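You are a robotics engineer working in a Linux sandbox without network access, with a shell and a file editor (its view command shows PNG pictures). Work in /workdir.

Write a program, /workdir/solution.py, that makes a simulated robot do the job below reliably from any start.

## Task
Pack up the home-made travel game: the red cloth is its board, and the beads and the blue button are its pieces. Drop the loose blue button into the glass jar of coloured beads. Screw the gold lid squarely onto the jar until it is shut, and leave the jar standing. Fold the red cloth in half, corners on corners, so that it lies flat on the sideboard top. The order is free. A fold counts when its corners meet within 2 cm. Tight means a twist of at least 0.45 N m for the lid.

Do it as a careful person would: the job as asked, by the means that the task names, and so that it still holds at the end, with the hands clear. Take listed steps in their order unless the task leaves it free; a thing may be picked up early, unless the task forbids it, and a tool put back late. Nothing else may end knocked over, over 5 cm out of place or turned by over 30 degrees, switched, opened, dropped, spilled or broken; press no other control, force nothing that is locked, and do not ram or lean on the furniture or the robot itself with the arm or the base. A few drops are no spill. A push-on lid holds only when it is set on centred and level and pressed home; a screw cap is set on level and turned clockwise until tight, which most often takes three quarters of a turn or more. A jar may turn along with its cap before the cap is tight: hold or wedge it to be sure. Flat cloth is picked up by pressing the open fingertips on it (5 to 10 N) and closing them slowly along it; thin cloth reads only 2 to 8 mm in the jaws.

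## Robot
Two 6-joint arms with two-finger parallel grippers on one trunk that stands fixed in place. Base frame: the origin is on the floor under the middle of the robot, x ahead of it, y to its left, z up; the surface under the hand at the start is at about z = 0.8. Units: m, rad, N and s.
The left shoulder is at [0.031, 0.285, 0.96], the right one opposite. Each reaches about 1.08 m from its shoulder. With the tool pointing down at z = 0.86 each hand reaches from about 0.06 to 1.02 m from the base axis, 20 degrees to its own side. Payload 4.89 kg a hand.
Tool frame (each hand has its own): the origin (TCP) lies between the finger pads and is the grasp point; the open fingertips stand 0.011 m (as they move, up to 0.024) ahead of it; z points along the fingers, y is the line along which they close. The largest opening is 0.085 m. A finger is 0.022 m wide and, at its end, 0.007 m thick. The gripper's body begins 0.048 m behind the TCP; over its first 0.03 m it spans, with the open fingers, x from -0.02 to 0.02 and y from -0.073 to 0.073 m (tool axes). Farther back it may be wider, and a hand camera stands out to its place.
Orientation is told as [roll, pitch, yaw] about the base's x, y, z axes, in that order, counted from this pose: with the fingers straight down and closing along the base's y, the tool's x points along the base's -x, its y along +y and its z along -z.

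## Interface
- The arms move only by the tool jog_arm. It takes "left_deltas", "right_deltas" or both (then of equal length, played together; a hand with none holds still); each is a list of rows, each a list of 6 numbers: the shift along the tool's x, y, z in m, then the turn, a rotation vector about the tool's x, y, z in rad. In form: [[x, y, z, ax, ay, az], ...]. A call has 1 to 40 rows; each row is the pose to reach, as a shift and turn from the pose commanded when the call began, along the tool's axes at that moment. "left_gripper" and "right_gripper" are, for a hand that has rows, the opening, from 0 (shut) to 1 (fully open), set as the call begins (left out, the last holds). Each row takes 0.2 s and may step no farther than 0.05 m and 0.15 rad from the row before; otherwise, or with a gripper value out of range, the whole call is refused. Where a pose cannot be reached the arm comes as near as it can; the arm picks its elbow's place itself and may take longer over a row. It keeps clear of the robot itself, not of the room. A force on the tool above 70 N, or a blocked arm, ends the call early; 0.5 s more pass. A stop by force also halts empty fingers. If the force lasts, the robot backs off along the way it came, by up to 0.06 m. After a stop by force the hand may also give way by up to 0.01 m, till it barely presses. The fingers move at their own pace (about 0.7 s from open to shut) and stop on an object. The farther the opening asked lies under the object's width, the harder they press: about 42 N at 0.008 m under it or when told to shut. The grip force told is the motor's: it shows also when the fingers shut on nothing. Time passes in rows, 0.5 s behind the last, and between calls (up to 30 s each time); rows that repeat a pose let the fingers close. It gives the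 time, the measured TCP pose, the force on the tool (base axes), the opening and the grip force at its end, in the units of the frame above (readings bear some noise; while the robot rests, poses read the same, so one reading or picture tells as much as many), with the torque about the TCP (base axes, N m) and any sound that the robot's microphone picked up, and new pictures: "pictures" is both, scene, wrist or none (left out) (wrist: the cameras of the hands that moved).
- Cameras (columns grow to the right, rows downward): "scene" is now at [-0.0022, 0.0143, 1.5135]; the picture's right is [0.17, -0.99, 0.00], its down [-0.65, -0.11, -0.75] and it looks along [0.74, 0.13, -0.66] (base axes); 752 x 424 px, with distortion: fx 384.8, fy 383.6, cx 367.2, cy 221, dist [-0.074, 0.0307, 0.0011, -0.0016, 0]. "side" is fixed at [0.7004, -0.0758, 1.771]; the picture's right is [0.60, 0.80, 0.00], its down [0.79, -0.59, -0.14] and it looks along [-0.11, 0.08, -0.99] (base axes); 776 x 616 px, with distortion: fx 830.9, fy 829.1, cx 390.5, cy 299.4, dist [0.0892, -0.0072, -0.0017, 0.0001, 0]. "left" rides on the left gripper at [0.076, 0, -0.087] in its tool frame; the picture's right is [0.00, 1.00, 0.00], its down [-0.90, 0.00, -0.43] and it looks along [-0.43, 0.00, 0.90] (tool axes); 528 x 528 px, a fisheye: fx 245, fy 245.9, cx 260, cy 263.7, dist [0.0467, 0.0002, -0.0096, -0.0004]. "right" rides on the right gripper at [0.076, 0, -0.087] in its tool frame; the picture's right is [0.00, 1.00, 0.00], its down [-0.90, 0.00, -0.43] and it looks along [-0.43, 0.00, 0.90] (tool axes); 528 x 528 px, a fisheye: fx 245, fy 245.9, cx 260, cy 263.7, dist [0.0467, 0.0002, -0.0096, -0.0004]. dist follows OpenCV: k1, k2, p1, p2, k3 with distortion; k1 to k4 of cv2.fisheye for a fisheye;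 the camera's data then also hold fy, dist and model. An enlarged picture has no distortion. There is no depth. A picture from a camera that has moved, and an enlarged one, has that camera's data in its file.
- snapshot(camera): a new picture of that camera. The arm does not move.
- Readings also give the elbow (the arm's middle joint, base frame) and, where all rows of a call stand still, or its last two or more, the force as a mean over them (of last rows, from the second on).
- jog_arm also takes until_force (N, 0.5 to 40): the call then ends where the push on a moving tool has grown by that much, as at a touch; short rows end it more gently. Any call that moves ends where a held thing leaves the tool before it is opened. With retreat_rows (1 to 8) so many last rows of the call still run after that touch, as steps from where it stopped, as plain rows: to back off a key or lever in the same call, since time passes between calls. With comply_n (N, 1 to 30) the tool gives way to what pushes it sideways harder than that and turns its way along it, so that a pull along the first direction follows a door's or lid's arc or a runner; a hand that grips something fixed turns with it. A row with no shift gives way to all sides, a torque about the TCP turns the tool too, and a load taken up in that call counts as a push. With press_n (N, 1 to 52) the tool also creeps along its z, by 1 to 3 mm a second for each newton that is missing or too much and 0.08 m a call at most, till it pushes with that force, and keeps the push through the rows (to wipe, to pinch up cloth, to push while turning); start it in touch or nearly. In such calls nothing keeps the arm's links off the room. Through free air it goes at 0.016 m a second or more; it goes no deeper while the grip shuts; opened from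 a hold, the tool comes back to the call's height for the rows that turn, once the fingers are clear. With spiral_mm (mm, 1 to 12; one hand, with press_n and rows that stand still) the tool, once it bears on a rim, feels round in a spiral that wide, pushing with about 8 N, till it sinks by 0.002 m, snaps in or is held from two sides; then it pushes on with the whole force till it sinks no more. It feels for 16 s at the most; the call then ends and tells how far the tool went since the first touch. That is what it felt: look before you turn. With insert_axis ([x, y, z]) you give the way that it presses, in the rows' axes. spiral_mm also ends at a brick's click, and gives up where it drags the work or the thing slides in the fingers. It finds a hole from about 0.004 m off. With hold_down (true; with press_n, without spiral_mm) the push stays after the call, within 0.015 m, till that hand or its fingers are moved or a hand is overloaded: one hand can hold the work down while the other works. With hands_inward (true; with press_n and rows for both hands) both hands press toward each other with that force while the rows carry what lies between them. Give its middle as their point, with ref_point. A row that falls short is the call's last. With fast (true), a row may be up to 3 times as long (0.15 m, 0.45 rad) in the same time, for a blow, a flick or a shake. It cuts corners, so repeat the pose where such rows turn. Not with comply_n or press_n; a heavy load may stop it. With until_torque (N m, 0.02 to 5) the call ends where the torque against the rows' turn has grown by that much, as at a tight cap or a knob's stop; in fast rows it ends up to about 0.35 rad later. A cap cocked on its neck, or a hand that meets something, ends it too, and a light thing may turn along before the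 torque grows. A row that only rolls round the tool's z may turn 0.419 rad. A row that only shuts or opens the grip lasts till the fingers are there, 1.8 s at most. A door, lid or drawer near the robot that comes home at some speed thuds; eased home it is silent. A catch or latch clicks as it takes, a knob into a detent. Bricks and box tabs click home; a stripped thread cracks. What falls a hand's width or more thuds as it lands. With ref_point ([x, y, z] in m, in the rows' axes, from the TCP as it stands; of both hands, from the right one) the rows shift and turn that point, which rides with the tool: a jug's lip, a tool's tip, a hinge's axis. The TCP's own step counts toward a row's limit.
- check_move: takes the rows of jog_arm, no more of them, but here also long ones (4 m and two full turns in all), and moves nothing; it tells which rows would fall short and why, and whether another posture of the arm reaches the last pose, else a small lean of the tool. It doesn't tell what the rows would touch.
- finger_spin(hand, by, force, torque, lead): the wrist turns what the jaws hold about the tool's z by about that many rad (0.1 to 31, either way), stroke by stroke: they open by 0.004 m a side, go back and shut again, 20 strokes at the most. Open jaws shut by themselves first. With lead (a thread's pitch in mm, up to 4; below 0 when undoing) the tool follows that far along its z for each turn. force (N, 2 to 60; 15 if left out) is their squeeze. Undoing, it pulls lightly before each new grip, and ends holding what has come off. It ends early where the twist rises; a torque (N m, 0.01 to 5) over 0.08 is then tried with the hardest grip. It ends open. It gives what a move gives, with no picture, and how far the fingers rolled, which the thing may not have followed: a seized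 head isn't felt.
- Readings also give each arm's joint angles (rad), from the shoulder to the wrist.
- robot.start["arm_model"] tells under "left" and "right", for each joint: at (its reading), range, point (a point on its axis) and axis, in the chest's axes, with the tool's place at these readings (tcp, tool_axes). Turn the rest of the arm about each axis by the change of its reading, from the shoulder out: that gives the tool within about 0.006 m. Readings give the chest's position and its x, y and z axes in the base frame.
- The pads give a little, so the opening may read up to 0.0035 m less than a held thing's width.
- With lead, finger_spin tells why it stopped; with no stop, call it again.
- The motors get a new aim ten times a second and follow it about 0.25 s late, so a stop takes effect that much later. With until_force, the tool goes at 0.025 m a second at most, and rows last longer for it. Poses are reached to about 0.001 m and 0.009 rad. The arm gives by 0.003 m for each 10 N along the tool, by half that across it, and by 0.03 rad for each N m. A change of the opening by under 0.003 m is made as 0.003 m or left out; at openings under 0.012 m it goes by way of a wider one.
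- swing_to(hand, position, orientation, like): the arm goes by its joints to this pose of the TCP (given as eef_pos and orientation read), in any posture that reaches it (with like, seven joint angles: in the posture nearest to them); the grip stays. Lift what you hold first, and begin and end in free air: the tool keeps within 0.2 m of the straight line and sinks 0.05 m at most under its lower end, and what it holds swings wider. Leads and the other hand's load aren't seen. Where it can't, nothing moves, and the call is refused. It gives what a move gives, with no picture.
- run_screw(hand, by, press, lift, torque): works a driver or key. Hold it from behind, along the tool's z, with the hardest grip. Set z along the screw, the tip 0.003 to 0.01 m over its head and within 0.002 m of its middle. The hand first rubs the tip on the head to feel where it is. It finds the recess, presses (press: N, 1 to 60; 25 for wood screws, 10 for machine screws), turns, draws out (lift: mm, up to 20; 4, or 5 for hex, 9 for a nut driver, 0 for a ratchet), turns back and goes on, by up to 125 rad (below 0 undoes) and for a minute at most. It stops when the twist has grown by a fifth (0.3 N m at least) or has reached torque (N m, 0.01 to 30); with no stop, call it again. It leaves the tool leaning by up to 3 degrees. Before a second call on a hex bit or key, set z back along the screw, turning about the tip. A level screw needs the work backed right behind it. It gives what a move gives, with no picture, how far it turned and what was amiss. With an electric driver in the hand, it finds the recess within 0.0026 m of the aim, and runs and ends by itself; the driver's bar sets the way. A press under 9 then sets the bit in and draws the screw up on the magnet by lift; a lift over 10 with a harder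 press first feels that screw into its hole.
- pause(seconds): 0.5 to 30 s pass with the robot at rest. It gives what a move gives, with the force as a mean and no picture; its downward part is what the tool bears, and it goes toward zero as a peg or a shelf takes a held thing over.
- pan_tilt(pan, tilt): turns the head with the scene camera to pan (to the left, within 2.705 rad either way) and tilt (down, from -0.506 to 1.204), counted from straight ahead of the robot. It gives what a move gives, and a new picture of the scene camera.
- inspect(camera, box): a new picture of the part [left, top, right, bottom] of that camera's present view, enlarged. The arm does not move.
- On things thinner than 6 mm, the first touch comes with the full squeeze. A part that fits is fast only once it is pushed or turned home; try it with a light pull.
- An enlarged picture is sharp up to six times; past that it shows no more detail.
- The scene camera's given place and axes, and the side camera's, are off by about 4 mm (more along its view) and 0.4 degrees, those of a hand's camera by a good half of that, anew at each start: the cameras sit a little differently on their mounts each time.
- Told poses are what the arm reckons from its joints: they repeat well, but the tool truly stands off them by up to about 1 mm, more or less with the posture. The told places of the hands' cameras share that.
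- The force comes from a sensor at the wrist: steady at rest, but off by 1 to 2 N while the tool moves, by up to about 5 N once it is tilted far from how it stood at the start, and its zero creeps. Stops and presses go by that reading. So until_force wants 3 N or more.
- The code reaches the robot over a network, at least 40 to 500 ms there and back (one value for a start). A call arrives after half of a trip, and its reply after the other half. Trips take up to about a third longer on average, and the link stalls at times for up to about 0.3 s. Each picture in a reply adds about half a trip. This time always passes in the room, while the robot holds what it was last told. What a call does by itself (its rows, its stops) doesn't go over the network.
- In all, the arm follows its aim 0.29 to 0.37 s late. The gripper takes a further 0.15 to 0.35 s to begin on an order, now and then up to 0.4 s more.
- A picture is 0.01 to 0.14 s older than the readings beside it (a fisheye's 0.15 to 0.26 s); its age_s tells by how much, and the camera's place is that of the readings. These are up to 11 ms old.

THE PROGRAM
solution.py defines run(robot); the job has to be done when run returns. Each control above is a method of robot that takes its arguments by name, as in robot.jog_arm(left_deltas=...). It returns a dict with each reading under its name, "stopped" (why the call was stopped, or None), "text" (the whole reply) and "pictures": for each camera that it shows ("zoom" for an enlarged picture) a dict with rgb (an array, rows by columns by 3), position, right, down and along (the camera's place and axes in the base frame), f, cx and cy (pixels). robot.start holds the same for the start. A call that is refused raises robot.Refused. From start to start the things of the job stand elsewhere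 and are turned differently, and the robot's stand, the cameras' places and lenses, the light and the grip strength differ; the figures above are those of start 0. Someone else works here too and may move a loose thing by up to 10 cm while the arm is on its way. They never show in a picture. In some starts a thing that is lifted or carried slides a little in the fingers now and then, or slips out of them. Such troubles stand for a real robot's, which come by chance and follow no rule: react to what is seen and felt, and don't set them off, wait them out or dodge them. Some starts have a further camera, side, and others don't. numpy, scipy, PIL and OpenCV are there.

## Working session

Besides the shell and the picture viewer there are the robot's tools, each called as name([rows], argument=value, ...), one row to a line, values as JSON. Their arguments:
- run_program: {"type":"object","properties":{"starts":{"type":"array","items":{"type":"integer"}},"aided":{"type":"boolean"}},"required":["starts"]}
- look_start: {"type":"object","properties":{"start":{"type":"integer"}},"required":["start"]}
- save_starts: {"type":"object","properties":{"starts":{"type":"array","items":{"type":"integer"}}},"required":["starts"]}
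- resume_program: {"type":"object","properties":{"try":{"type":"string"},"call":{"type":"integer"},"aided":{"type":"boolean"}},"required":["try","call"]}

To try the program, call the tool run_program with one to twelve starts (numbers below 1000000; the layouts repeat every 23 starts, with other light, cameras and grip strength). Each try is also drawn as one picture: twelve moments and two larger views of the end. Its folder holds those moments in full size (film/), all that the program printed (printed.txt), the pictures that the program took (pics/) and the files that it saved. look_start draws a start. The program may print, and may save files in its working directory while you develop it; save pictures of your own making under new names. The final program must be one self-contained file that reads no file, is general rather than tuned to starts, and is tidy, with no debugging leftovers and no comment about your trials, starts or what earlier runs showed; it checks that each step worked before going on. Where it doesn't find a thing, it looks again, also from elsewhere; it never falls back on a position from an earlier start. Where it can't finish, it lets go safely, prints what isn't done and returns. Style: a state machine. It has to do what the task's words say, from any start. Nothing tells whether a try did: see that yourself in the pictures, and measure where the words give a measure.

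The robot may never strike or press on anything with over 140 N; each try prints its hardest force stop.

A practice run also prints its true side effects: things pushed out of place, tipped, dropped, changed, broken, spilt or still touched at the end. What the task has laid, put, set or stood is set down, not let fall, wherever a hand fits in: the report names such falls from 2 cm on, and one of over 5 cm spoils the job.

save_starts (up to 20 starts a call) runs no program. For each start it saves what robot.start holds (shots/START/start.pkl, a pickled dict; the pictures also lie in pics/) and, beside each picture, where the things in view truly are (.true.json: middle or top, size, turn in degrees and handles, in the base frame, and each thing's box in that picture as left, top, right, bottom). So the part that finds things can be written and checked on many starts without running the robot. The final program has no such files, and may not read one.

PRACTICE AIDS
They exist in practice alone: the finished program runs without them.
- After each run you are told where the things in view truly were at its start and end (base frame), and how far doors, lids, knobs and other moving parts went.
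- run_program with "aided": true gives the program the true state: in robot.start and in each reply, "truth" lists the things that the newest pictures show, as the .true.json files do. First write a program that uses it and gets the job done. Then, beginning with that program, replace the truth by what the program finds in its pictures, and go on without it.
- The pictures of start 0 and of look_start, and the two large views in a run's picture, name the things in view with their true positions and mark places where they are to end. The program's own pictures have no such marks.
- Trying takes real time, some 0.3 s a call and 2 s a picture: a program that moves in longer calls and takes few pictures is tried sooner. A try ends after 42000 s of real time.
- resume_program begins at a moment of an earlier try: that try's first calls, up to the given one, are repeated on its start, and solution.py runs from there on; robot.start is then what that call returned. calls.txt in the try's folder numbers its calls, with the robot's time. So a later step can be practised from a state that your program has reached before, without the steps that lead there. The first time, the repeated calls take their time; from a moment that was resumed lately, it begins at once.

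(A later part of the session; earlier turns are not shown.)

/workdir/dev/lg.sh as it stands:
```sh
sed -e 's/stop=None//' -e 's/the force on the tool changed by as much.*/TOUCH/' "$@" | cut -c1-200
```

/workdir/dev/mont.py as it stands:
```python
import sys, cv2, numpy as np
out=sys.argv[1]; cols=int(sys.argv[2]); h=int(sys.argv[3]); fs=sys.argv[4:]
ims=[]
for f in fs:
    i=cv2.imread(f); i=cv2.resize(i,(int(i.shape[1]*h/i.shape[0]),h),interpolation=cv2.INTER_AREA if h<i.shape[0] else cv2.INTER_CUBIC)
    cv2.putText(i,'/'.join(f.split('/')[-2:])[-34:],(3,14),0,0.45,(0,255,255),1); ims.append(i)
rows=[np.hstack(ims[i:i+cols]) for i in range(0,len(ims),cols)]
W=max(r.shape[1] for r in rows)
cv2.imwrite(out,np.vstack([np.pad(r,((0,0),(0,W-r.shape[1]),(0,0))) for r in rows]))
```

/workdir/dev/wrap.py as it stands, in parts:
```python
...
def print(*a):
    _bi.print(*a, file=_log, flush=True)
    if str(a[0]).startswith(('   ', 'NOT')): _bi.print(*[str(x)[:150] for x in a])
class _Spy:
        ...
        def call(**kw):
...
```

```bash
cd /workdir && grep -h 'DBG lid\|DBG cloth\|DBG blue' runs/013_*/log.txt | cut -c1-260; ls runs/013_start0/pics | tr '\n' ' ' | sed 's/[0-9]*_[a-z]*.json//g' | cut -c1-1500
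```

```text
DBG blue 29
DBG blue 101
DBG lid in hand [-0.0007 -0.0004] 0.36666666666666664
DBG lid in hand [ 0.0004 -0.0022] 0.3
DBG lid in hand [-0.0001 -0.0005] 0.3333333333333333
DBG lid in hand [ 0.     -0.0016] 0.31666666666666665
DBG lid in hand [ 0.0009 -0.0026] 0.31666666666666665
DBG lid in hand [ 0.     -0.0003] 0.35
DBG cloth Cloth(near={'left': array([0.503 , 0.0715]), 'right': array([ 0.491 , -0.0955])}, far={'left': array([0.748 , 0.0545]), 'right': array([ 0.737 , -0.1125])}, area=np.float64(0.032212))
DBG cloth Cloth(near={'left': array([0.5028, 0.072 ]), 'right': array([ 0.4908, -0.096 ])}, far={'left': array([0.7488, 0.055 ]), 'right': array([ 0.7378, -0.114 ])}, area=np.float64(0.03335))
DBG cloth Cloth(near={'left': array([0.5035, 0.0723]), 'right': array([ 0.4915, -0.0957])}, far={'left': array([0.7485, 0.0553]), 'right': array([ 0.7385, -0.1137])}, area=np.float64(0.032905))
DBG cloth Cloth(near={'left': array([0.502 , 0.0715]), 'right': array([ 0.491 , -0.0955])}, far={'left': array([0.748 , 0.0555]), 'right': array([ 0.738 , -0.1135])}, area=np.float64(0.033213))
DBG cloth Cloth(near={'left': array([0.5033, 0.0725]), 'right': array([ 0.4913, -0.0955])}, far={'left': array([0.7483, 0.0555]), 'right': array([ 0.7383, -0.1135])}, area=np.float64(0.033555999999999996))
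DBG cloth Cloth(near={'left': array([0.5033, 0.0723]), 'right': array([ 0.4913, -0.0957])}, far={'left': array([0.7483, 0.0553]), 'right': array([ 0.7383, -0.1137])}, area=np.float64(0.032534))
DBG blue 289
DBG lid in hand [-0.0003 -0.0005] 0.4166666666666667
DBG cloth Cloth(near={'left': array([0.504 , 0.0715]), 'right': array([ 0.491 , -0.0945])}, far={'left': array([0.75  , 0.0535]), 'right': array([ 0.736 , -0.1135])}, area=np.float64(0.031969))
DBG cloth Cloth(near={'left': array([0.5023, 0.0723]), 'right': array([ 0.4913, -0.0947])}, far={'left': array([0.7493, 0.0543]), 'right': array([ 0.7353, -0.1137])}, area=np.float64(0.032296))
DBG cloth Cloth(near={'left': array([0.501, 0.072]), 'right': array([ 0.491, -0.095])}, far={'left': array([0.749, 0.054]), 'right': array([ 0.736, -0.114])}, area=np.float64(0.033195999999999996))
DBG cloth Cloth(near={'left': array([0.5023, 0.0723]), 'right': array([ 0.4913, -0.0947])}, far={'left': array([0.7493, 0.0533]), 'right': array([ 0.7353, -0.1137])}, area=np.float64(0.032373))
DBG cloth Cloth(near={'left': array([0.502 , 0.0718]), 'right': array([ 0.491 , -0.0942])}, far={'left': array([0.749 , 0.0548]), 'right': array([ 0.736 , -0.1132])}, area=np.float64(0.032527))
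DBG cloth Cloth(near={'left': array([0.5025, 0.0718]), 'right': array([ 0.4915, -0.0942])}, far={'left': array([0.7495, 0.0538]), 'right': array([ 0.7365, -0.1122])}, area=np.float64(0.03233))
DBG lid in hand [0.0003 0.0001] 0.38333333333333336
DBG lid in hand [0.0007 0.    ] 0.31666666666666665
DBG lid in hand [ 0.0007 -0.0004] 0.38333333333333336
DBG lid in hand [0.0006 0.0001] 0.3333333333333333
DBG lid in hand [-0.0006  0.0018] 0.3333333333333333
DBG lid in hand [-0.0028  0.0056] 0.21666666666666667
DBG cloth Cloth(near={'left': array([0.6035, 0.0715]), 'right': array([ 0.5895, -0.0955])}, far={'left': array([0.8485, 0.0535]), 'right': array([ 0.8365, -0.1125])}, area=np.float64(0.032602))
DBG cloth Cloth(near={'left': array([0.6035, 0.0718]), 'right': array([ 0.5875, -0.0942])}, far={'left': array([0.8495, 0.0528]), 'right': array([ 0.8355, -0.1132])}, area=np.float64(0.032436))
DBG cloth Cloth(near={'left': array([0.604 , 0.0718]), 'right': array([ 0.588 , -0.0932])}, far={'left': array([0.849 , 0.0528]), 'right': array([ 0.836 , -0.1122])}, area=np.float64(0.032393))
DBG cloth Cloth(near={'left': array([0.6028, 0.0713]), 'right': array([ 0.5888, -0.0947])}, far={'left': array([0.8488, 0.0533]), 'right': array([ 0.8358, -0.1127])}, area=np.float64(0.032207))
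DBG cloth Cloth(near={'left': array([0.6035, 0.0718]), 'right': array([ 0.5875, -0.0942])}, far={'left': array([0.8495, 0.0528]), 'right': array([ 0.8355, -0.1122])}, area=np.float64(0.032364))
DBG cloth Cloth(near={'left': array([0.6035, 0.072 ]), 'right': array([ 0.5885, -0.095 ])}, far={'left': array([0.8485, 0.053 ]), 'right': array([ 0.8335, -0.113 ])}, area=np.float64(0.032237))
 000_left.png  000_right.png  000_scene.png  000_side.png  002_left.png  003_right.png  006_left.png  007_right.png  009_left.png  010_right.png  013_left.png  014_right.png  018_left.png  021_left.png  030_left.png  034_right.png  037_right.png  045_right.png  053_right.png  056_right.png  063_left.png  067_left.png  069_left.png  072_left.png  077_left.png  083_left.png  093_left.png  094_right.png  096_left.png  097_right.png  100_left.png  101_right.png  103_left.png  104_right.png  112_left.png  116_left.png  118_left.png  120_left.png  125_left.png  131_left.png  139_left.png  140_right.png  143_left.png  144_right.png  146_left.png  147_right.png  149_left.png  150_right.png  158_left.png  161_left.png  163_left.png  166_left.png  170_left.png  176_left.png  184_left.png  185_right.png  187_left.png  188_right.png  190_left.png  191_right.png  194_left.png  195_right.png  202_left.png  205_left.png  207_left.png  209_left.png  214_left.png  220_left.png  227_left.png  228_right.png  231_left.png  232_right.png  234_left.png  235_right.png  237_left.png  238_right.png  245_left.png  248_left.png  250_left.png  252_left.png  257_left.png  262_left.png  270_left.png  271_right.png  273_left.png  274_right.png  276_left.png  277_right.png  280_left.png  281_right.png  287_left.png  290_left.png  293_left.png  295_left.png  299_left.png  305_left.png  312_left.png  313_right.png  315_left.png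  316_right.png  318_left.png  319_right.png  321_left.png  322_right.png  325_left
```

```bash
cd /workdir && P=runs/013_start0/pics; python3 dev/mont.py /tmp/m.png 3 500 $P/072_left.png $P/053_right.png $P/056_right.png $P/325_left.png $P/326_right.png $P/069_left.png; ls $P | grep png | sed -n 12,30p | tr '\n' ' '
```

```text
014_right.png 018_left.png 021_left.png 030_left.png 034_right.png 037_right.png 045_right.png 053_right.png 056_right.png 063_left.png 067_left.png 069_left.png 072_left.png 077_left.png 083_left.png 093_left.png 094_right.png 096_left.png 097_right.png 
```

View /tmp/m.png

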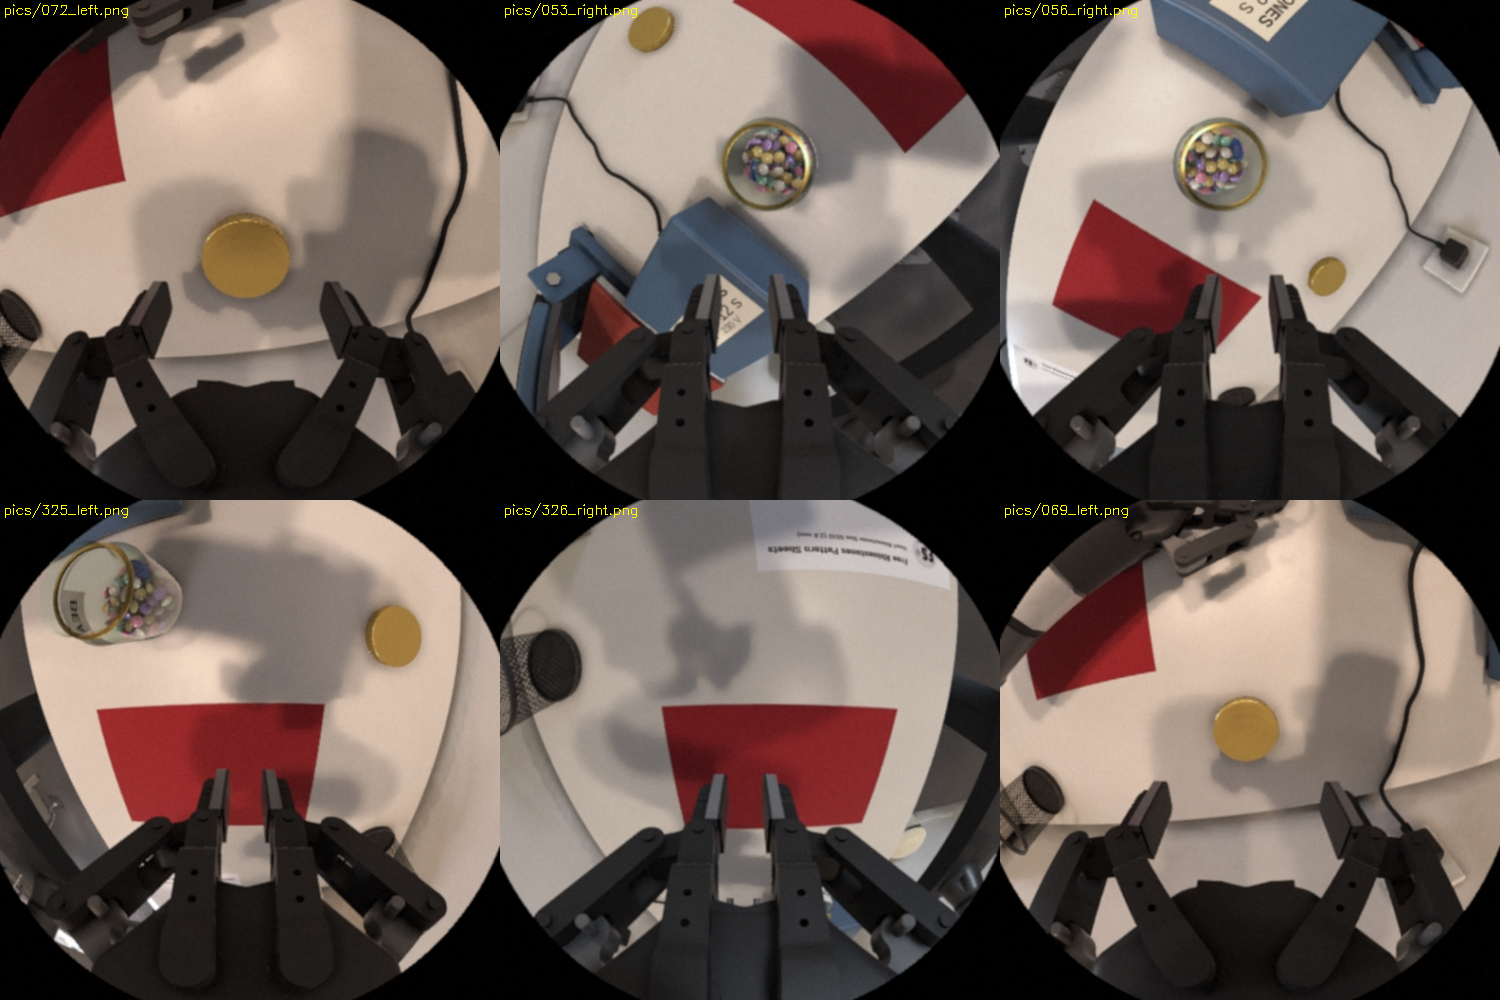

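```bash
cd /workdir && P=runs/013_start0/pics; Q=runs/013_start5/pics; grep -n -B3 -A1 'DBG lid' runs/013_start5/log.txt | cut -c1-220 | tail -24; grep -n 'snapshot' runs/013_start5/calls.txt | head -3; head -c 600 runs/013_start5/calls.txt
```

```text
--
568-#318 639.4 l n3  p[0.6917, 0.1725, 0.9408] o[0.0, 0.002, 2.025] F[0.2, -0.8, 0.5] T0.01 w0.0601 g33.8 
569-#319 snapshot {'camera': 'left'}
570-  TRUE ('button', [0.637, 0.102, 0.802], 0) ('bead jar', [0.692, 0.172, 0.854], 0) ('red patch', [[0.59, -0.096, 0.8], [0.839, -0.113, 0.8], [0.851, 0.056, 0.8], [0.601, 0.073, 0.8]], 0.801) ('lid', [0.692, 0.171, 0.
571:DBG lid in hand [ 0.0007 -0.0004] 0.38333333333333336
572-    the lid does not sit squarely in the fingers
--
637-#359 741.8 l n9  p[0.692, 0.1724, 0.9407] o[0.003, -0.002, 2.028] F[0.2, -0.4, 0.4] T0.02 w0.0601 g33.6 
638-#360 snapshot {'camera': 'left'}
639-  TRUE ('button', [0.637, 0.102, 0.802], 0) ('bead jar', [0.692, 0.172, 0.854], 0) ('red patch', [[0.59, -0.096, 0.8], [0.839, -0.114, 0.8], [0.851, 0.056, 0.8], [0.601, 0.073, 0.8]], 0.801) ('lid', [0.692, 0.173, 0.
640:DBG lid in hand [0.0006 0.0001] 0.3333333333333333
641-    the lid does not sit squarely in the fingers
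--
706-#400 844.1 l n3  p[0.6909, 0.1729, 0.9409] o[0.002, -0.002, 2.023] F[-0.1, 0.0, 0.5] T0.02 w0.0601 g33.2 
707-#401 snapshot {'camera': 'left'}
708-  TRUE ('button', [0.637, 0.102, 0.802], 0) ('bead jar', [0.692, 0.172, 0.854], 0) ('red patch', [[0.59, -0.096, 0.8], [0.839, -0.114, 0.8], [0.851, 0.056, 0.8], [0.601, 0.073, 0.8]], 0.801) ('lid', [0.691, 0.173, 0.
709:DBG lid in hand [-0.0006  0.0018] 0.3333333333333333
710-    the lid does not sit squarely in the fingers
--
775-#441 945.9 l n3  p[0.6914, 0.1728, 0.9407] o[-0.002, 0.0, 2.025] F[0.3, -0.4, 0.5] T0.02 w0.0601 g32.6 
776-#442 snapshot {'camera': 'left'}
777-  TRUE ('button', [0.637, 0.102, 0.802], 0) ('bead jar', [0.692, 0.172, 0.854], 0) ('red patch', [[0.59, -0.096, 0.8], [0.839, -0.114, 0.8], [0.851, 0.056, 0.8], [0.601, 0.073, 0.8]], 0.801) ('lid', [0.691, 0.172, 0.
778:DBG lid in hand [-0.0028  0.0056] 0.21666666666666667
779-    the lid does not sit squarely in the fingers
2:2 2.7 s snapshot
3:3 2.9 s snapshot
5:5 6.5 s snapshot
1 2.6 s jog_arm
2 2.7 s snapshot
3 2.9 s snapshot
4 6.4 s jog_arm
5 6.5 s snapshot
6 6.7 s snapshot
7 10.3 s jog_arm
8 10.4 s snapshot
9 10.5 s snapshot
10 14.1 s jog_arm
11 14.2 s snapshot
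12 14.5 s snapshot
13 19.7 s jog_arm
14 23.4 s jog_arm
15 23.5 s snapshot
16 26.8 s jog_arm
17 26.9 s snapshot
18 29.4 s jog_arm
19 31.6 s jog_arm
20 34.3 s jog_arm
21 35.5 s jog_arm
22 36.8 s jog_arm
23 40.5 s jog_arm
24 40.6 s snapshot
25 40.8 s snapshot
26 44.4 s jog_arm
27 44.5 s snapshot
28 44.6 s snapshot
29 48.2 s jog_arm
30 48.2 s snapshot
31 48.4 s snapshot
32 51.9 s jog_arm
33 52.0 s snapshot
34 5
```

```bash
cd /workdir && sh dev/lg.sh runs/013_start5/log.txt | grep -v "snapshot\|'left_gripper': 1.0, 'right" | sed -n 8,130p | cut -c1-190
```

```text
  TRUE ('button', [0.83, -0.186, 0.802], 0) ('bead jar', [1.002, 0.183, 0.854], 0) ('red patch', [[0.589, -0.096, 0.8], [0.839, -0.114, 0.8], [0.851, 0.056, 0.8], [0.601, 0.074, 0.8]], 0.801
  TRUE ('button', [0.83, -0.186, 0.802], 0) ('bead jar', [1.002, 0.183, 0.854], 0) ('red patch', [[0.589, -0.096, 0.8], [0.839, -0.114, 0.8], [0.851, 0.056, 0.8], [0.601, 0.074, 0.8]], 0.801
  TRUE ('button', [0.83, -0.186, 0.802], 0) ('bead jar', [1.002, 0.183, 0.854], 0) ('red patch', [[0.589, -0.096, 0.8], [0.839, -0.114, 0.8], [0.851, 0.056, 0.8], [0.601, 0.074, 0.8]], 0.801
14 s: choose
DBG {'jar': array([1.0028, 0.1834]), 'lid': array([0.9197, 0.1301]), 'button': array([ 0.829 , -0.1862]), 'pen pot': array([ 0.9583, -0.1802])} {'box': array([ 0.9535, -0.41  ]), 'press': ar
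14 s: bring_jar
#13 19.7 r n15  p[0.3297, -0.2809, 1.099] o[0.0, -0.005, 0.003] F[0.4, -0.2, 0.4] T0.0 w0.0853 g0.1 
#14 23.4 l n15 {'left_gripper': 1.0} p[0.9645, 0.1848, 1.0081] o[0.0, -0.346, -0.051] F[0.1, -0.3, 0.2] T-0.01 w0.0853 g0.0 
  TRUE ('button', [0.83, -0.186, 0.802], 0) ('bead jar', [1.002, 0.183, 0.854], 0) ('red patch', [[0.589, -0.096, 0.8], [0.839, -0.114, 0.8], [0.851, 0.056, 0.8], [0.601, 0.074, 0.8]], 0.801
#16 26.8 l n7 {'until_force': 8} p[0.9857, 0.1837, 0.9519] o[0.0, -0.352, -0.042] F[-0.1, -0.7, 0.2] T0.03 w0.0853 g0.0 
  TRUE ('button', [0.83, -0.186, 0.802], 0) ('bead jar', [1.002, 0.183, 0.854], 0) ('red patch', [[0.589, -0.096, 0.8], [0.839, -0.114, 0.8], [0.851, 0.056, 0.8], [0.601, 0.074, 0.8]], 0.801
#18 29.4 l n5 {'until_force': 8} p[0.9985, 0.1833, 0.9151] o[0.0, -0.344, -0.05] F[0.1, 0.0, 0.6] T-0.02 w0.0853 g0.0 
#19 31.6 l n1 {'left_gripper': 0.0} p[0.9985, 0.1833, 0.9152] o[0.0, -0.344, -0.05] F[0.5, -0.3, 0.7] T-0.02 w0.0551 g33.6 
#20 34.3 l n23  p[0.9212, 0.1806, 0.9444] o[-0.002, -0.346, -0.051] F[0.5, 0.2, -0.3] T-0.03 w0.0 g12.6 STOP stopped in row 7 (left hand): the held thing left the tool; the commanded pose is
    a move was stopped: stopped in row 7 (left hand): the held thing left the tool; the commanded pose is now the measured one
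34 s: recover
#21 35.5 l n1 {'left_gripper': 0.141} p[0.921, 0.1806, 0.9448] o[-0.002, -0.344, -0.051] F[0.7, 0.2, -0.1] T-0.03 w0.0119 g0.1 
#22 36.8 l n3  p[0.9024, 0.1812, 0.9991] o[-0.002, -0.344, -0.051] F[0.4, 0.1, -0.7] T-0.01 w0.0119 g0.1 
37 s: survey
  TRUE ('button', [0.83, -0.186, 0.802], 0) ('bead jar', [0.978, 0.183, 0.854], 0) ('red patch', [[0.589, -0.096, 0.8], [0.839, -0.114, 0.8], [0.851, 0.056, 0.8], [0.601, 0.074, 0.8]], 0.801
  TRUE ('button', [0.83, -0.186, 0.802], 0) ('bead jar', [0.978, 0.183, 0.854], 0) ('red patch', [[0.589, -0.096, 0.8], [0.839, -0.114, 0.8], [0.851, 0.056, 0.8], [0.601, 0.074, 0.8]], 0.801
  TRUE ('button', [0.83, -0.186, 0.802], 0) ('bead jar', [0.978, 0.183, 0.854], 0) ('red patch', [[0.589, -0.096, 0.8], [0.839, -0.114, 0.8], [0.851, 0.056, 0.8], [0.601, 0.074, 0.8]], 0.801
  TRUE ('button', [0.83, -0.186, 0.802], 0) ('bead jar', [0.978, 0.183, 0.854], 0) ('red patch', [[0.589, -0.096, 0.8], [0.839, -0.114, 0.8], [0.851, 0.056, 0.8], [0.601, 0.074, 0.8]], 0.801
  TRUE ('button', [0.83, -0.186, 0.802], 0) ('bead jar', [0.978, 0.183, 0.854], 0) ('red patch', [[0.589, -0.096, 0.8], [0.839, -0.114, 0.8], [0.851, 0.056, 0.8], [0.601, 0.074, 0.8]], 0.801
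  TRUE ('button', [0.83, -0.186, 0.802], 0) ('bead jar', [0.978, 0.183, 0.854], 0) ('red patch', [[0.589, -0.096, 0.8], [0.839, -0.114, 0.8], [0.851, 0.056, 0.8], [0.601, 0.074, 0.8]], 0.801
  TRUE ('button', [0.83, -0.186, 0.802], 0) ('bead jar', [0.978, 0.183, 0.854], 0) ('red patch', [[0.589, -0.096, 0.8], [0.839, -0.114, 0.8], [0.851, 0.056, 0.8], [0.601, 0.074, 0.8]], 0.801
  TRUE ('button', [0.83, -0.186, 0.802], 0) ('bead jar', [0.978, 0.183, 0.854], 0) ('red patch', [[0.589, -0.096, 0.8], [0.839, -0.114, 0.8], [0.851, 0.056, 0.8], [0.601, 0.074, 0.8]], 0.801
52 s: choose
DBG {'jar': array([0.9798, 0.183 ]), 'lid': array([0.9197, 0.1299]), 'button': array([ 0.8292, -0.1865]), 'pen pot': array([ 0.9577, -0.1804])} {'box': array([ 0.9535, -0.41  ]), 'press': ar
52 s: bring_jar
#35 57.2 r n15  p[0.3303, -0.2816, 1.1003] o[0.002, 0.004, 0.004] F[0.8, 0.6, -0.4] T0.01 w0.0853 g0.0 
#36 60.9 l n15 {'left_gripper': 1.0} p[0.941, 0.1849, 1.009] o[0.003, -0.351, -0.056] F[0.1, 0.3, 0.0] T-0.02 w0.0853 g0.1 
  TRUE ('button', [0.83, -0.186, 0.802], 0) ('bead jar', [0.978, 0.183, 0.854], 0) ('red patch', [[0.589, -0.096, 0.8], [0.839, -0.114, 0.8], [0.851, 0.056, 0.8], [0.601, 0.074, 0.8]], 0.801
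#38 64.3 l n8 {'until_force': 8} p[0.9612, 0.1833, 0.9521] o[-0.005, -0.351, -0.052] F[-0.1, 0.8, -0.1] T-0.04 w0.0853 g0.2 
  TRUE ('button', [0.83, -0.186, 0.802], 0) ('bead jar', [0.978, 0.183, 0.854], 0) ('red patch', [[0.589, -0.096, 0.8], [0.839, -0.114, 0.8], [0.851, 0.056, 0.8], [0.601, 0.074, 0.8]], 0.801
#40 67.0 l n6 {'until_force': 8} p[0.9753, 0.1823, 0.9146] o[0.003, -0.351, -0.047] F[0.0, 0.4, 0.2] T-0.03 w0.0853 g0.0 
#41 69.0 l n1 {'left_gripper': 0.0} p[0.9753, 0.1824, 0.9146] o[0.003, -0.351, -0.047] F[-0.1, 0.7, 0.4] T-0.03 w0.0551 g33.7 
#42 72.2 l n21  p[0.8433, 0.178, 0.9376] o[0.002, -0.346, -0.047] F[0.7, 0.1, 0.0] T-0.02 w0.0014 g1.7 STOP stopped in row 10 (left hand): the held thing left the tool; the commanded pose is
    a move was stopped: stopped in row 10 (left hand): the held thing left the tool; the commanded pose is now the measured one
72 s: recover
#43 73.4 l n1 {'left_gripper': 0.158} p[0.8434, 0.1782, 0.9378] o[0.002, -0.344, -0.047] F[0.5, 0.2, 0.1] T0.0 w0.013 g0.0 
#44 74.9 l n4  p[0.8228, 0.1792, 0.9996] o[0.002, -0.346, -0.047] F[0.2, 0.0, -0.2] T-0.02 w0.013 g0.1 
75 s: survey
  TRUE ('button', [0.83, -0.186, 0.802], 0) ('bead jar', [0.891, 0.179, 0.854], 0) ('red patch', [[0.589, -0.096, 0.8], [0.839, -0.114, 0.8], [0.851, 0.056, 0.8], [0.601, 0.074, 0.8]], 0.801
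  TRUE ('button', [0.83, -0.186, 0.802], 0) ('bead jar', [0.891, 0.179, 0.854], 0) ('red patch', [[0.589, -0.096, 0.8], [0.839, -0.114, 0.8], [0.851, 0.056, 0.8], [0.601, 0.074, 0.8]], 0.801
  TRUE ('button', [0.83, -0.186, 0.802], 0) ('bead jar', [0.891, 0.179, 0.854], 0) ('red patch', [[0.589, -0.096, 0.8], [0.839, -0.114, 0.8], [0.851, 0.056, 0.8], [0.601, 0.074, 0.8]], 0.801
  TRUE ('button', [0.83, -0.186, 0.802], 0) ('bead jar', [0.891, 0.179, 0.854], 0) ('red patch', [[0.589, -0.096, 0.8], [0.839, -0.114, 0.8], [0.851, 0.056, 0.8], [0.601, 0.074, 0.8]], 0.801
  TRUE ('button', [0.83, -0.186, 0.802], 0) ('bead jar', [0.891, 0.179, 0.854], 0) ('red patch', [[0.589, -0.096, 0.8], [0.839, -0.114, 0.8], [0.851, 0.056, 0.8], [0.601, 0.074, 0.8]], 0.801
  TRUE ('button', [0.83, -0.186, 0.802], 0) ('bead jar', [0.891, 0.179, 0.854], 0) ('red patch', [[0.589, -0.096, 0.8], [0.839, -0.114, 0.8], [0.851, 0.056, 0.8], [0.601, 0.074, 0.8]], 0.801
  TRUE ('button', [0.83, -0.186, 0.802], 0) ('bead jar', [0.891, 0.179, 0.854], 0) ('red patch', [[0.589, -0.096, 0.8], [0.839, -0.114, 0.8], [0.851, 0.056, 0.8], [0.601, 0.074, 0.8]], 0.801
  TRUE ('button', [0.83, -0.186, 0.802], 0) ('bead jar', [0.891, 0.179, 0.854], 0) ('red patch', [[0.589, -0.096, 0.8], [0.839, -0.114, 0.8], [0.851, 0.056, 0.8], [0.601, 0.074, 0.8]], 0.801
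90 s: choose
DBG {'jar': array([0.891 , 0.1796]), 'lid': array([0.9287, 0.109 ]), 'button': array([ 0.8293, -0.1862]), 'pen pot': array([ 0.9584, -0.18  ])} {'box': array([ 0.9535, -0.41  ]), 'press': ar
90 s: bring_jar
#57 95.5 r n15  p[0.329, -0.2789, 1.099] o[0.0, 0.0, -0.004] F[0.9, 0.3, -0.1] T0.02 w0.0853 g0.0 
#58 98.8 l n13 {'left_gripper': 1.0} p[0.8696, 0.1818, 1.0113] o[-0.002, -0.199, -0.08] F[0.2, -0.1, 0.0] T0.01 w0.0853 g0.0 
  TRUE ('button', [0.83, -0.186, 0.802], 0) ('bead jar', [0.891, 0.179, 0.854], 0) ('red patch', [[0.589, -0.096, 0.8], [0.839, -0.114, 0.8], [0.851, 0.056, 0.8], [0.601, 0.074, 0.8]], 0.801
#60 102.3 l n7 {'until_force': 8} p[0.8812, 0.1797, 0.9529] o[-0.002, -0.199, -0.08] F[-0.2, 0.5, 0.2] T-0.01 w0.0853 g0.1 
  TRUE ('button', [0.83, -0.186, 0.802], 0) ('bead jar', [0.891, 0.179, 0.854], 0) ('red patch', [[0.589, -0.096, 0.8], [0.839, -0.114, 0.8], [0.851, 0.056, 0.8], [0.601, 0.074, 0.8]], 0.801
#62 104.9 l n5 {'until_force': 8} p[0.8896, 0.1794, 0.914] o[-0.002, -0.197, -0.08] F[0.4, -0.1, 0.2] T0.01 w0.0853 g0.0 
#63 107.0 l n1 {'left_gripper': 0.0} p[0.8895, 0.1795, 0.9141] o[0.002, -0.199, -0.086] F[0.6, -0.1, 0.4] T-0.01 w0.0551 g34.1 
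#64 111.0 l n15  p[0.6905, 0.1723, 0.9242] o[0.002, -0.197, -0.084] F[0.6, 0.0, -2.9] T-0.01 w0.0551 g34.5 
#65 112.8 l n8 {'until_force': 4} p[0.6908, 0.1721, 0.9164] o[0.001, -0.199, -0.085] F[0.2, -0.5, -1.9] T0.02 w0.0551 g33.5 STOP stopped in row 6 (left hand): TOUCH
#66 114.3 l n1 {'left_gripper': 1.0} p[0.6908, 0.1721, 0.9165] o[0.001, -0.199, -0.085] F[0.1, -0.4, 0.7] T0.03 w0.0853 g0.0 
#67 115.9 l n5  p[0.6789, 0.1726, 0.975] o[0.001, -0.199, -0.085] F[0.3, -0.1, 0.3] T0.0 w0.0853 g0.1 
  TRUE ('button', [0.83, -0.186, 0.802], 0) ('bead jar', [0.692, 0.172, 0.854], 0) ('red patch', [[0.589, -0.096, 0.8], [0.839, -0.114, 0.8], [0.851, 0.056, 0.8], [0.601, 0.074, 0.8]], 0.801
116 s: choose
DBG {'lid': array([0.9294, 0.1086]), 'button': array([ 0.8292, -0.1853]), 'pen pot': array([ 0.9584, -0.18  ]), 'jar': array([0.693 , 0.1718])} {'box': array([ 0.9535, -0.41  ]), 'press': ar
116 s: pick_button
#69 119.4 l n13  p[0.3293, 0.2806, 1.0995] o[0.003, -0.003, -0.002] F[0.6, 0.4, 0.3] T0.03 w0.0853 g0.2 
#70 124.3 r n17 {'right_gripper': 0.424} p[0.8291, -0.1851, 0.9247] o[-0.004, -0.003, 0.097] F[0.3, 0.3, -0.5] T0.03 w0.036 g0.0 
  TRUE ('button', [0.83, -0.186, 0.802], 0) ('bead jar', [0.692, 0.172, 0.854], 0) ('red patch', [[0.589, -0.096, 0.8], [0.839, -0.114, 0.8], [0.851, 0.056, 0.8], [0.601, 0.074, 0.8]], 0.801
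#72 127.7 r n7 {'until_force': 8} p[0.8292, -0.1848, 0.8649] o[0.005, 0.003, 0.098] F[0.3, 0.0, 0.1] T0.01 w0.036 g0.0 
  TRUE ('button', [0.83, -0.186, 0.802], 0) ('bead jar', [0.692, 0.172, 0.854], 0) ('red patch', [[0.589, -0.096, 0.8], [0.839, -0.114, 0.8], [0.851, 0.056, 0.8], [0.601, 0.074, 0.8]], 0.801
#74 130.2 r n5 {'until_force': 8} p[0.8287, -0.1844, 0.8287] o[-0.004, -0.003, 0.089] F[0.3, 0.2, 0.4] T0.02 w0.036 g0.0 
#75 131.7 r n5 {'until_force': 4} p[0.8288, -0.1845, 0.8234] o[-0.003, -0.003, 0.091] F[-0.1, -0.2, 0.7] T0.03 w0.036 g0.0 STOP stopped in row 5 (right hand): TOUCH
#76 132.6 r n1  p[0.8287, -0.1846, 0.8256] o[-0.004, -0.004, 0.089] F[0.2, 0.2, -0.1] T0.0 w0.036 g0.0 
#77 133.9 r n1 {'right_gripper': 0.0} p[0.8286, -0.1846, 0.8258] o[-0.003, -0.003, 0.091] F[-0.1, 0.3, 0.3] T0.01 w0.022 g34.3 
134 s: drop_button
#78 139.7 r n37  p[0.6348, 0.1107, 0.8533] o[0.013, -0.223, 0.501] F[0.4, -0.7, -0.9] T0.04 w0.0 g27.3 STOP stopped in row 25 (right hand): the held thing left the tool; the commanded pose i
    a move was stopped: stopped in row 25 (right hand): the held thing left the tool; the commanded pose is now the measured one
140 s: recover
#79 141.0 r n1 {'right_gripper': 0.141} p[0.6348, 0.1105, 0.8531] o[0.014, -0.223, 0.501] F[0.2, -0.5, -0.8] T0.04 w0.0119 g0.2 
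#80 143.4 r n8  p[0.6065, 0.0931, 1.0003] o[0.014, -0.223, 0.501] F[0.6, 0.0, -0.4] T0.03 w0.0119 g0.0 
143 s: survey
  TRUE ('button', [0.633, 0.096, 0.802], 0) ('bead jar', [0.692, 0.172, 0.854], 0) ('red patch', [[0.589, -0.096, 0.8], [0.839, -0.114, 0.8], [0.851, 0.056, 0.8], [0.601, 0.074, 0.8]], 0.801
  TRUE ('button', [0.633, 0.096, 0.802], 0) ('bead jar', [0.692, 0.172, 0.854], 0) ('red patch', [[0.589, -0.096, 0.8], [0.839, -0.114, 0.8], [0.851, 0.056, 0.8], [0.601, 0.074, 0.8]], 0.801
  TRUE ('button', [0.633, 0.096, 0.802], 0) ('bead jar', [0.692, 0.172, 0.854], 0) ('red patch', [[0.589, -0.096, 0.8], [0.839, -0.114, 0.8], [0.851, 0.056, 0.8], [0.601, 0.074, 0.8]], 0.801
  TRUE ('button', [0.633, 0.096, 0.802], 0) ('bead jar', [0.692, 0.172, 0.854], 0) ('red patch', [[0.589, -0.096, 0.8], [0.839, -0.114, 0.8], [0.851, 0.056, 0.8], [0.601, 0.074, 0.8]], 0.801
  TRUE ('button', [0.633, 0.096, 0.802], 0) ('bead jar', [0.692, 0.172, 0.854], 0) ('red patch', [[0.589, -0.096, 0.8], [0.839, -0.114, 0.8], [0.851, 0.056, 0.8], [0.601, 0.074, 0.8]], 0.801
  TRUE ('button', [0.633, 0.096, 0.802], 0) ('bead jar', [0.692, 0.172, 0.854], 0) ('red patch', [[0.589, -0.096, 0.8], [0.839, -0.114, 0.8], [0.851, 0.056, 0.8], [0.601, 0.074, 0.8]], 0.801
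  TRUE ('button', [0.633, 0.096, 0.802], 0) ('bead jar', [0.692, 0.172, 0.854], 0) ('red patch', [[0.589, -0.096, 0.8], [0.839, -0.114, 0.8], [0.851, 0.056, 0.8], [0.601, 0.074, 0.8]], 0.801
  TRUE ('button', [0.633, 0.096, 0.802], 0) ('bead jar', [0.692, 0.172, 0.854], 0) ('red patch', [[0.589, -0.096, 0.8], [0.839, -0.114, 0.8], [0.851, 0.056, 0.8], [0.601, 0.074, 0.8]], 0.801
159 s: choose
DBG {'jar': array([0.6915, 0.1715]), 'lid': array([0.9289, 0.1094]), 'button': array([0.6332, 0.095 ]), 'pen pot': array([ 0.9585, -0.1803])} {'box': array([ 0.9535, -0.41  ]), 'press': arra
159 s: pick_button
#93 164.6 r n15  p[0.3293, -0.2799, 1.1] o[0.001, 0.002, 0.0] F[0.5, 0.6, 0.1] T0.01 w0.085 g0.0 
#94 169.4 l n17 {'left_gripper': 0.424} p[0.6187, 0.0924, 0.9261] o[0.0, -0.113, 0.204] F[0.1, 0.2, 0.4] T0.01 w0.0364 g0.0 
  TRUE ('button', [0.633, 0.096, 0.802], 0) ('bead jar', [0.692, 0.172, 0.854], 0) ('red patch', [[0.589, -0.096, 0.8], [0.839, -0.114, 0.8], [0.851, 0.056, 0.8], [0.601, 0.074, 0.8]], 0.801
#96 172.9 l n8 {'until_force': 8} p[0.6252, 0.0944, 0.8655] o[-0.002, -0.122, 0.204] F[0.0, 0.2, 0.6] T0.02 w0.0364 g0.1 
  TRUE ('button', [0.633, 0.096, 0.802], 0) ('bead jar', [0.692, 0.172, 0.854], 0) ('red patch', [[0.589, -0.096, 0.8], [0.839, -0.114, 0.8], [0.851, 0.056, 0.8], [0.601, 0.074, 0.8]], 0.801
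#98 175.4 l n5 {'until_force': 8} p[0.6287, 0.0947, 0.8301] o[0.007, -0.124, 0.202] F[0.6, 0.3, 0.6] T0.02 w0.0364 g0.2 
#99 177.0 l n5 {'until_force': 4} p[0.6291, 0.0946, 0.8251] o[0.007, -0.124, 0.202] F[0.2, -0.1, 1.2] T0.02 w0.0364 g0.6 STOP stopped in row 5 (left hand): TOUCH
#100 177.9 l n1  p[0.6291, 0.0948, 0.8267] o[0.007, -0.124, 0.202] F[0.3, -0.1, 0.1] T0.01 w0.0364 g0.0 
#101 179.6 l n1 {'left_gripper': 0.0} p[0.629, 0.0946, 0.8283] o[0.007, -0.124, 0.202] F[0.2, 0.4, 3.5] T0.01 w0.0 g23.4 
    the jaws read 0.0 mm, which is not the button
180 s: recover
#102 181.1 l n1 {'left_gripper': 0.141} p[0.629, 0.0943, 0.8281] o[0.007, -0.124, 0.202] F[0.0, -0.5, 4.5] T0.0 w0.0115 g0.1 
#103 183.6 l n9  p[0.6082, 0.0894, 0.9989] o[0.007, -0.124, 0.202] F[0.7, 0.0, -0.5] T0.0 w0.0119 g0.0 
184 s: survey
  TRUE ('button', [0.633, 0.097, 0.802], 0) ('bead jar', [0.692, 0.172, 0.854], 0) ('red patch', [[0.589, -0.096, 0.8], [0.839, -0.114, 0.8], [0.851, 0.056, 0.8], [0.601, 0.073, 0.8]], 0.801
  TRUE ('button', [0.633, 0.097, 0.802], 0) ('bead jar', [0.692, 0.172, 0.854], 0) ('red patch', [[0.589, -0.096, 0.8], [0.839, -0.114, 0.8], [0.851, 0.056, 0.8], [0.601, 0.073, 0.8]], 0.801
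  TRUE ('button', [0.633, 0.097, 0.802], 0) ('bead jar', [0.692, 0.172, 0.854], 0) ('red patch', [[0.589, -0.096, 0.8], [0.839, -0.114, 0.8], [0.851, 0.056, 0.8], [0.601, 0.073, 0.8]], 0.801
  TRUE ('button', [0.633, 0.097, 0.802], 0) ('bead jar', [0.692, 0.172, 0.854], 0) ('red patch', [[0.589, -0.096, 0.8], [0.839, -0.114, 0.8], [0.851, 0.056, 0.8], [0.601, 0.073, 0.8]], 0.801
  TRUE ('button', [0.633, 0.097, 0.802], 0) ('bead jar', [0.692, 0.172, 0.854], 0) ('red patch', [[0.589, -0.096, 0.8], [0.839, -0.114, 0.8], [0.851, 0.056, 0.8], [0.601, 0.073, 0.8]], 0.801
  TRUE ('button', [0.633, 0.097, 0.802], 0) ('bead jar', [0.692, 0.172, 0.854], 0) ('red patch', [[0.589, -0.096, 0.8], [0.839, -0.114, 0.8], [0.851, 0.056, 0.8], [0.601, 0.073, 0.8]], 0.801
  TRUE ('button', [0.633, 0.097, 0.802], 0) ('bead jar', [0.692, 0.172, 0.854], 0) ('red patch', [[0.589, -0.096, 0.8], [0.839, -0.114, 0.8], [0.851, 0.056, 0.8], [0.601, 0.073, 0.8]], 0.801
  TRUE ('button', [0.633, 0.097, 0.802], 0) ('bead jar', [0.692, 0.172, 0.854], 0) ('red patch', [[0.589, -0.096, 0.8], [0.839, -0.114, 0.8], [0.851, 0.056, 0.8], [0.601, 0.073, 0.8]], 0.801
198 s: choose
DBG {'jar': array([0.6916, 0.1719]), 'lid': array([0.9286, 0.1092]), 'button': array([0.6331, 0.0964]), 'pen pot': array([ 0.9585, -0.1793])} {'box': array([ 0.9535, -0.41  ]), 'press': arra
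198 s: pick_button
#116 203.6 r n15  p[0.3296, -0.28, 1.099] o[0.0, -0.002, 0.002] F[0.0, 0.2, -0.1] T0.01 w0.085 g0.1 
#117 208.5 l n17 {'left_gripper': 0.424} p[0.6197, 0.0934, 0.9251] o[-0.003, -0.12, 0.206] F[0.5, 0.3, 0.4] T0.01 w0.036 g0.0 
```

```bash
cd /workdir && cat > dev/pic.py <<'E'
"""pic.py run call... -> paths of the pictures taken by snapshot calls"""
import sys,glob,re
def paths(run):
    fs=sorted(f for f in glob.glob(run+'/pics/*.png') if not f.split('/')[-1].startswith('000_'))
    fs.sort(key=lambda f:int(f.split('/')[-1].split('_')[0]))
    ns=[int(l.split()[0][1:]) for l in open(run+'/log.txt') if re.match(r'#\d+ (snapshot|pan_tilt|inspect)',l)]
    return dict(zip(ns,fs[-len(ns):]))
if __name__=='__main__':
    p=paths(sys.argv[1]); print(*[p[int(n)] for n in sys.argv[2:]])
E
sh dev/lg.sh runs/013_start5/log.txt | grep -B3 'jaws read' | cut -c1-150; python3 dev/mont.py /tmp/m.png 3 500 $(python3 dev/pic.py runs/013_start5 73 97 319 442) $(python3 dev/pic.py runs/013_start0 59 51)
```

```text
#99 177.0 l n5 {'until_force': 4} p[0.6291, 0.0946, 0.8251] o[0.007, -0.124, 0.202] F[0.2, -0.1, 1.2] T0.02 w0.0364 g0.6 STOP stopped in row 5 (left h
#100 177.9 l n1  p[0.6291, 0.0948, 0.8267] o[0.007, -0.124, 0.202] F[0.3, -0.1, 0.1] T0.01 w0.0364 g0.0 
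#101 179.6 l n1 {'left_gripper': 0.0} p[0.629, 0.0946, 0.8283] o[0.007, -0.124, 0.202] F[0.2, 0.4, 3.5] T0.01 w0.0 g23.4 
    the jaws read 0.0 mm, which is not the button
--
#122 216.0 l n5 {'until_force': 4} p[0.6307, 0.0954, 0.8252] o[0.004, -0.122, 0.204] F[0.9, 0.2, 0.8] T0.02 w0.0364 g0.3 STOP stopped in row 4 (left h
#123 216.9 l n1  p[0.6306, 0.0952, 0.8269] o[0.005, -0.122, 0.204] F[0.8, 0.3, 0.4] T0.01 w0.036 g0.1 
#124 218.6 l n1 {'left_gripper': 0.0} p[0.6305, 0.0952, 0.8284] o[0.005, -0.122, 0.204] F[0.4, 0.2, 3.0] T-0.01 w0.0 g23.8 
    the jaws read 0.0 mm, which is not the button
--
#145 255.2 l n5 {'until_force': 4} p[0.6287, 0.1003, 0.8242] o[-0.002, -0.121, 0.213] F[0.6, 0.1, 1.1] T0.0 w0.0364 g0.8 STOP stopped in row 4 (left h
#146 256.1 l n1  p[0.6288, 0.1005, 0.8263] o[-0.004, -0.123, 0.213] F[0.7, 0.2, 0.2] T0.03 w0.0364 g0.1 
#147 257.6 l n1 {'left_gripper': 0.0} p[0.629, 0.1003, 0.8283] o[-0.005, -0.123, 0.213] F[-0.3, 0.3, 4.8] T0.02 w0.0 g24.0 
    the jaws read 0.0 mm, which is not the button
--
#168 294.4 l n5 {'until_force': 4} p[0.6296, 0.1008, 0.8243] o[-0.002, -0.12, 0.213] F[0.3, -0.3, 1.1] T0.02 w0.0364 g0.1 STOP stopped in row 5 (left 
#169 295.3 l n1  p[0.6298, 0.1007, 0.8265] o[-0.003, -0.122, 0.215] F[0.5, -0.1, -0.1] T0.03 w0.0364 g0.0 
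#170 296.8 l n1 {'left_gripper': 0.0} p[0.63, 0.1006, 0.8283] o[-0.003, -0.122, 0.215] F[-0.1, -0.3, 3.9] T0.0 w0.0 g23.8 
    the jaws read 0.0 mm, which is not the button
--
#191 332.8 l n5 {'until_force': 4} p[0.6332, 0.0962, 0.8247] o[0.005, -0.121, 0.208] F[0.3, -0.5, 1.5] T0.03 w0.0367 g0.5 STOP stopped in row 5 (left 
#192 333.7 l n1  p[0.6322, 0.0961, 0.8261] o[0.007, -0.121, 0.208] F[0.2, -0.7, 0.1] T0.04 w0.0364 g0.0 
#193 335.2 l n1 {'left_gripper': 0.0} p[0.6323, 0.0958, 0.8282] o[0.007, -0.121, 0.208] F[-0.2, -0.2, 3.9] T0.0 w0.0 g23.9 
    the jaws read 0.0 mm, which is not the button
```

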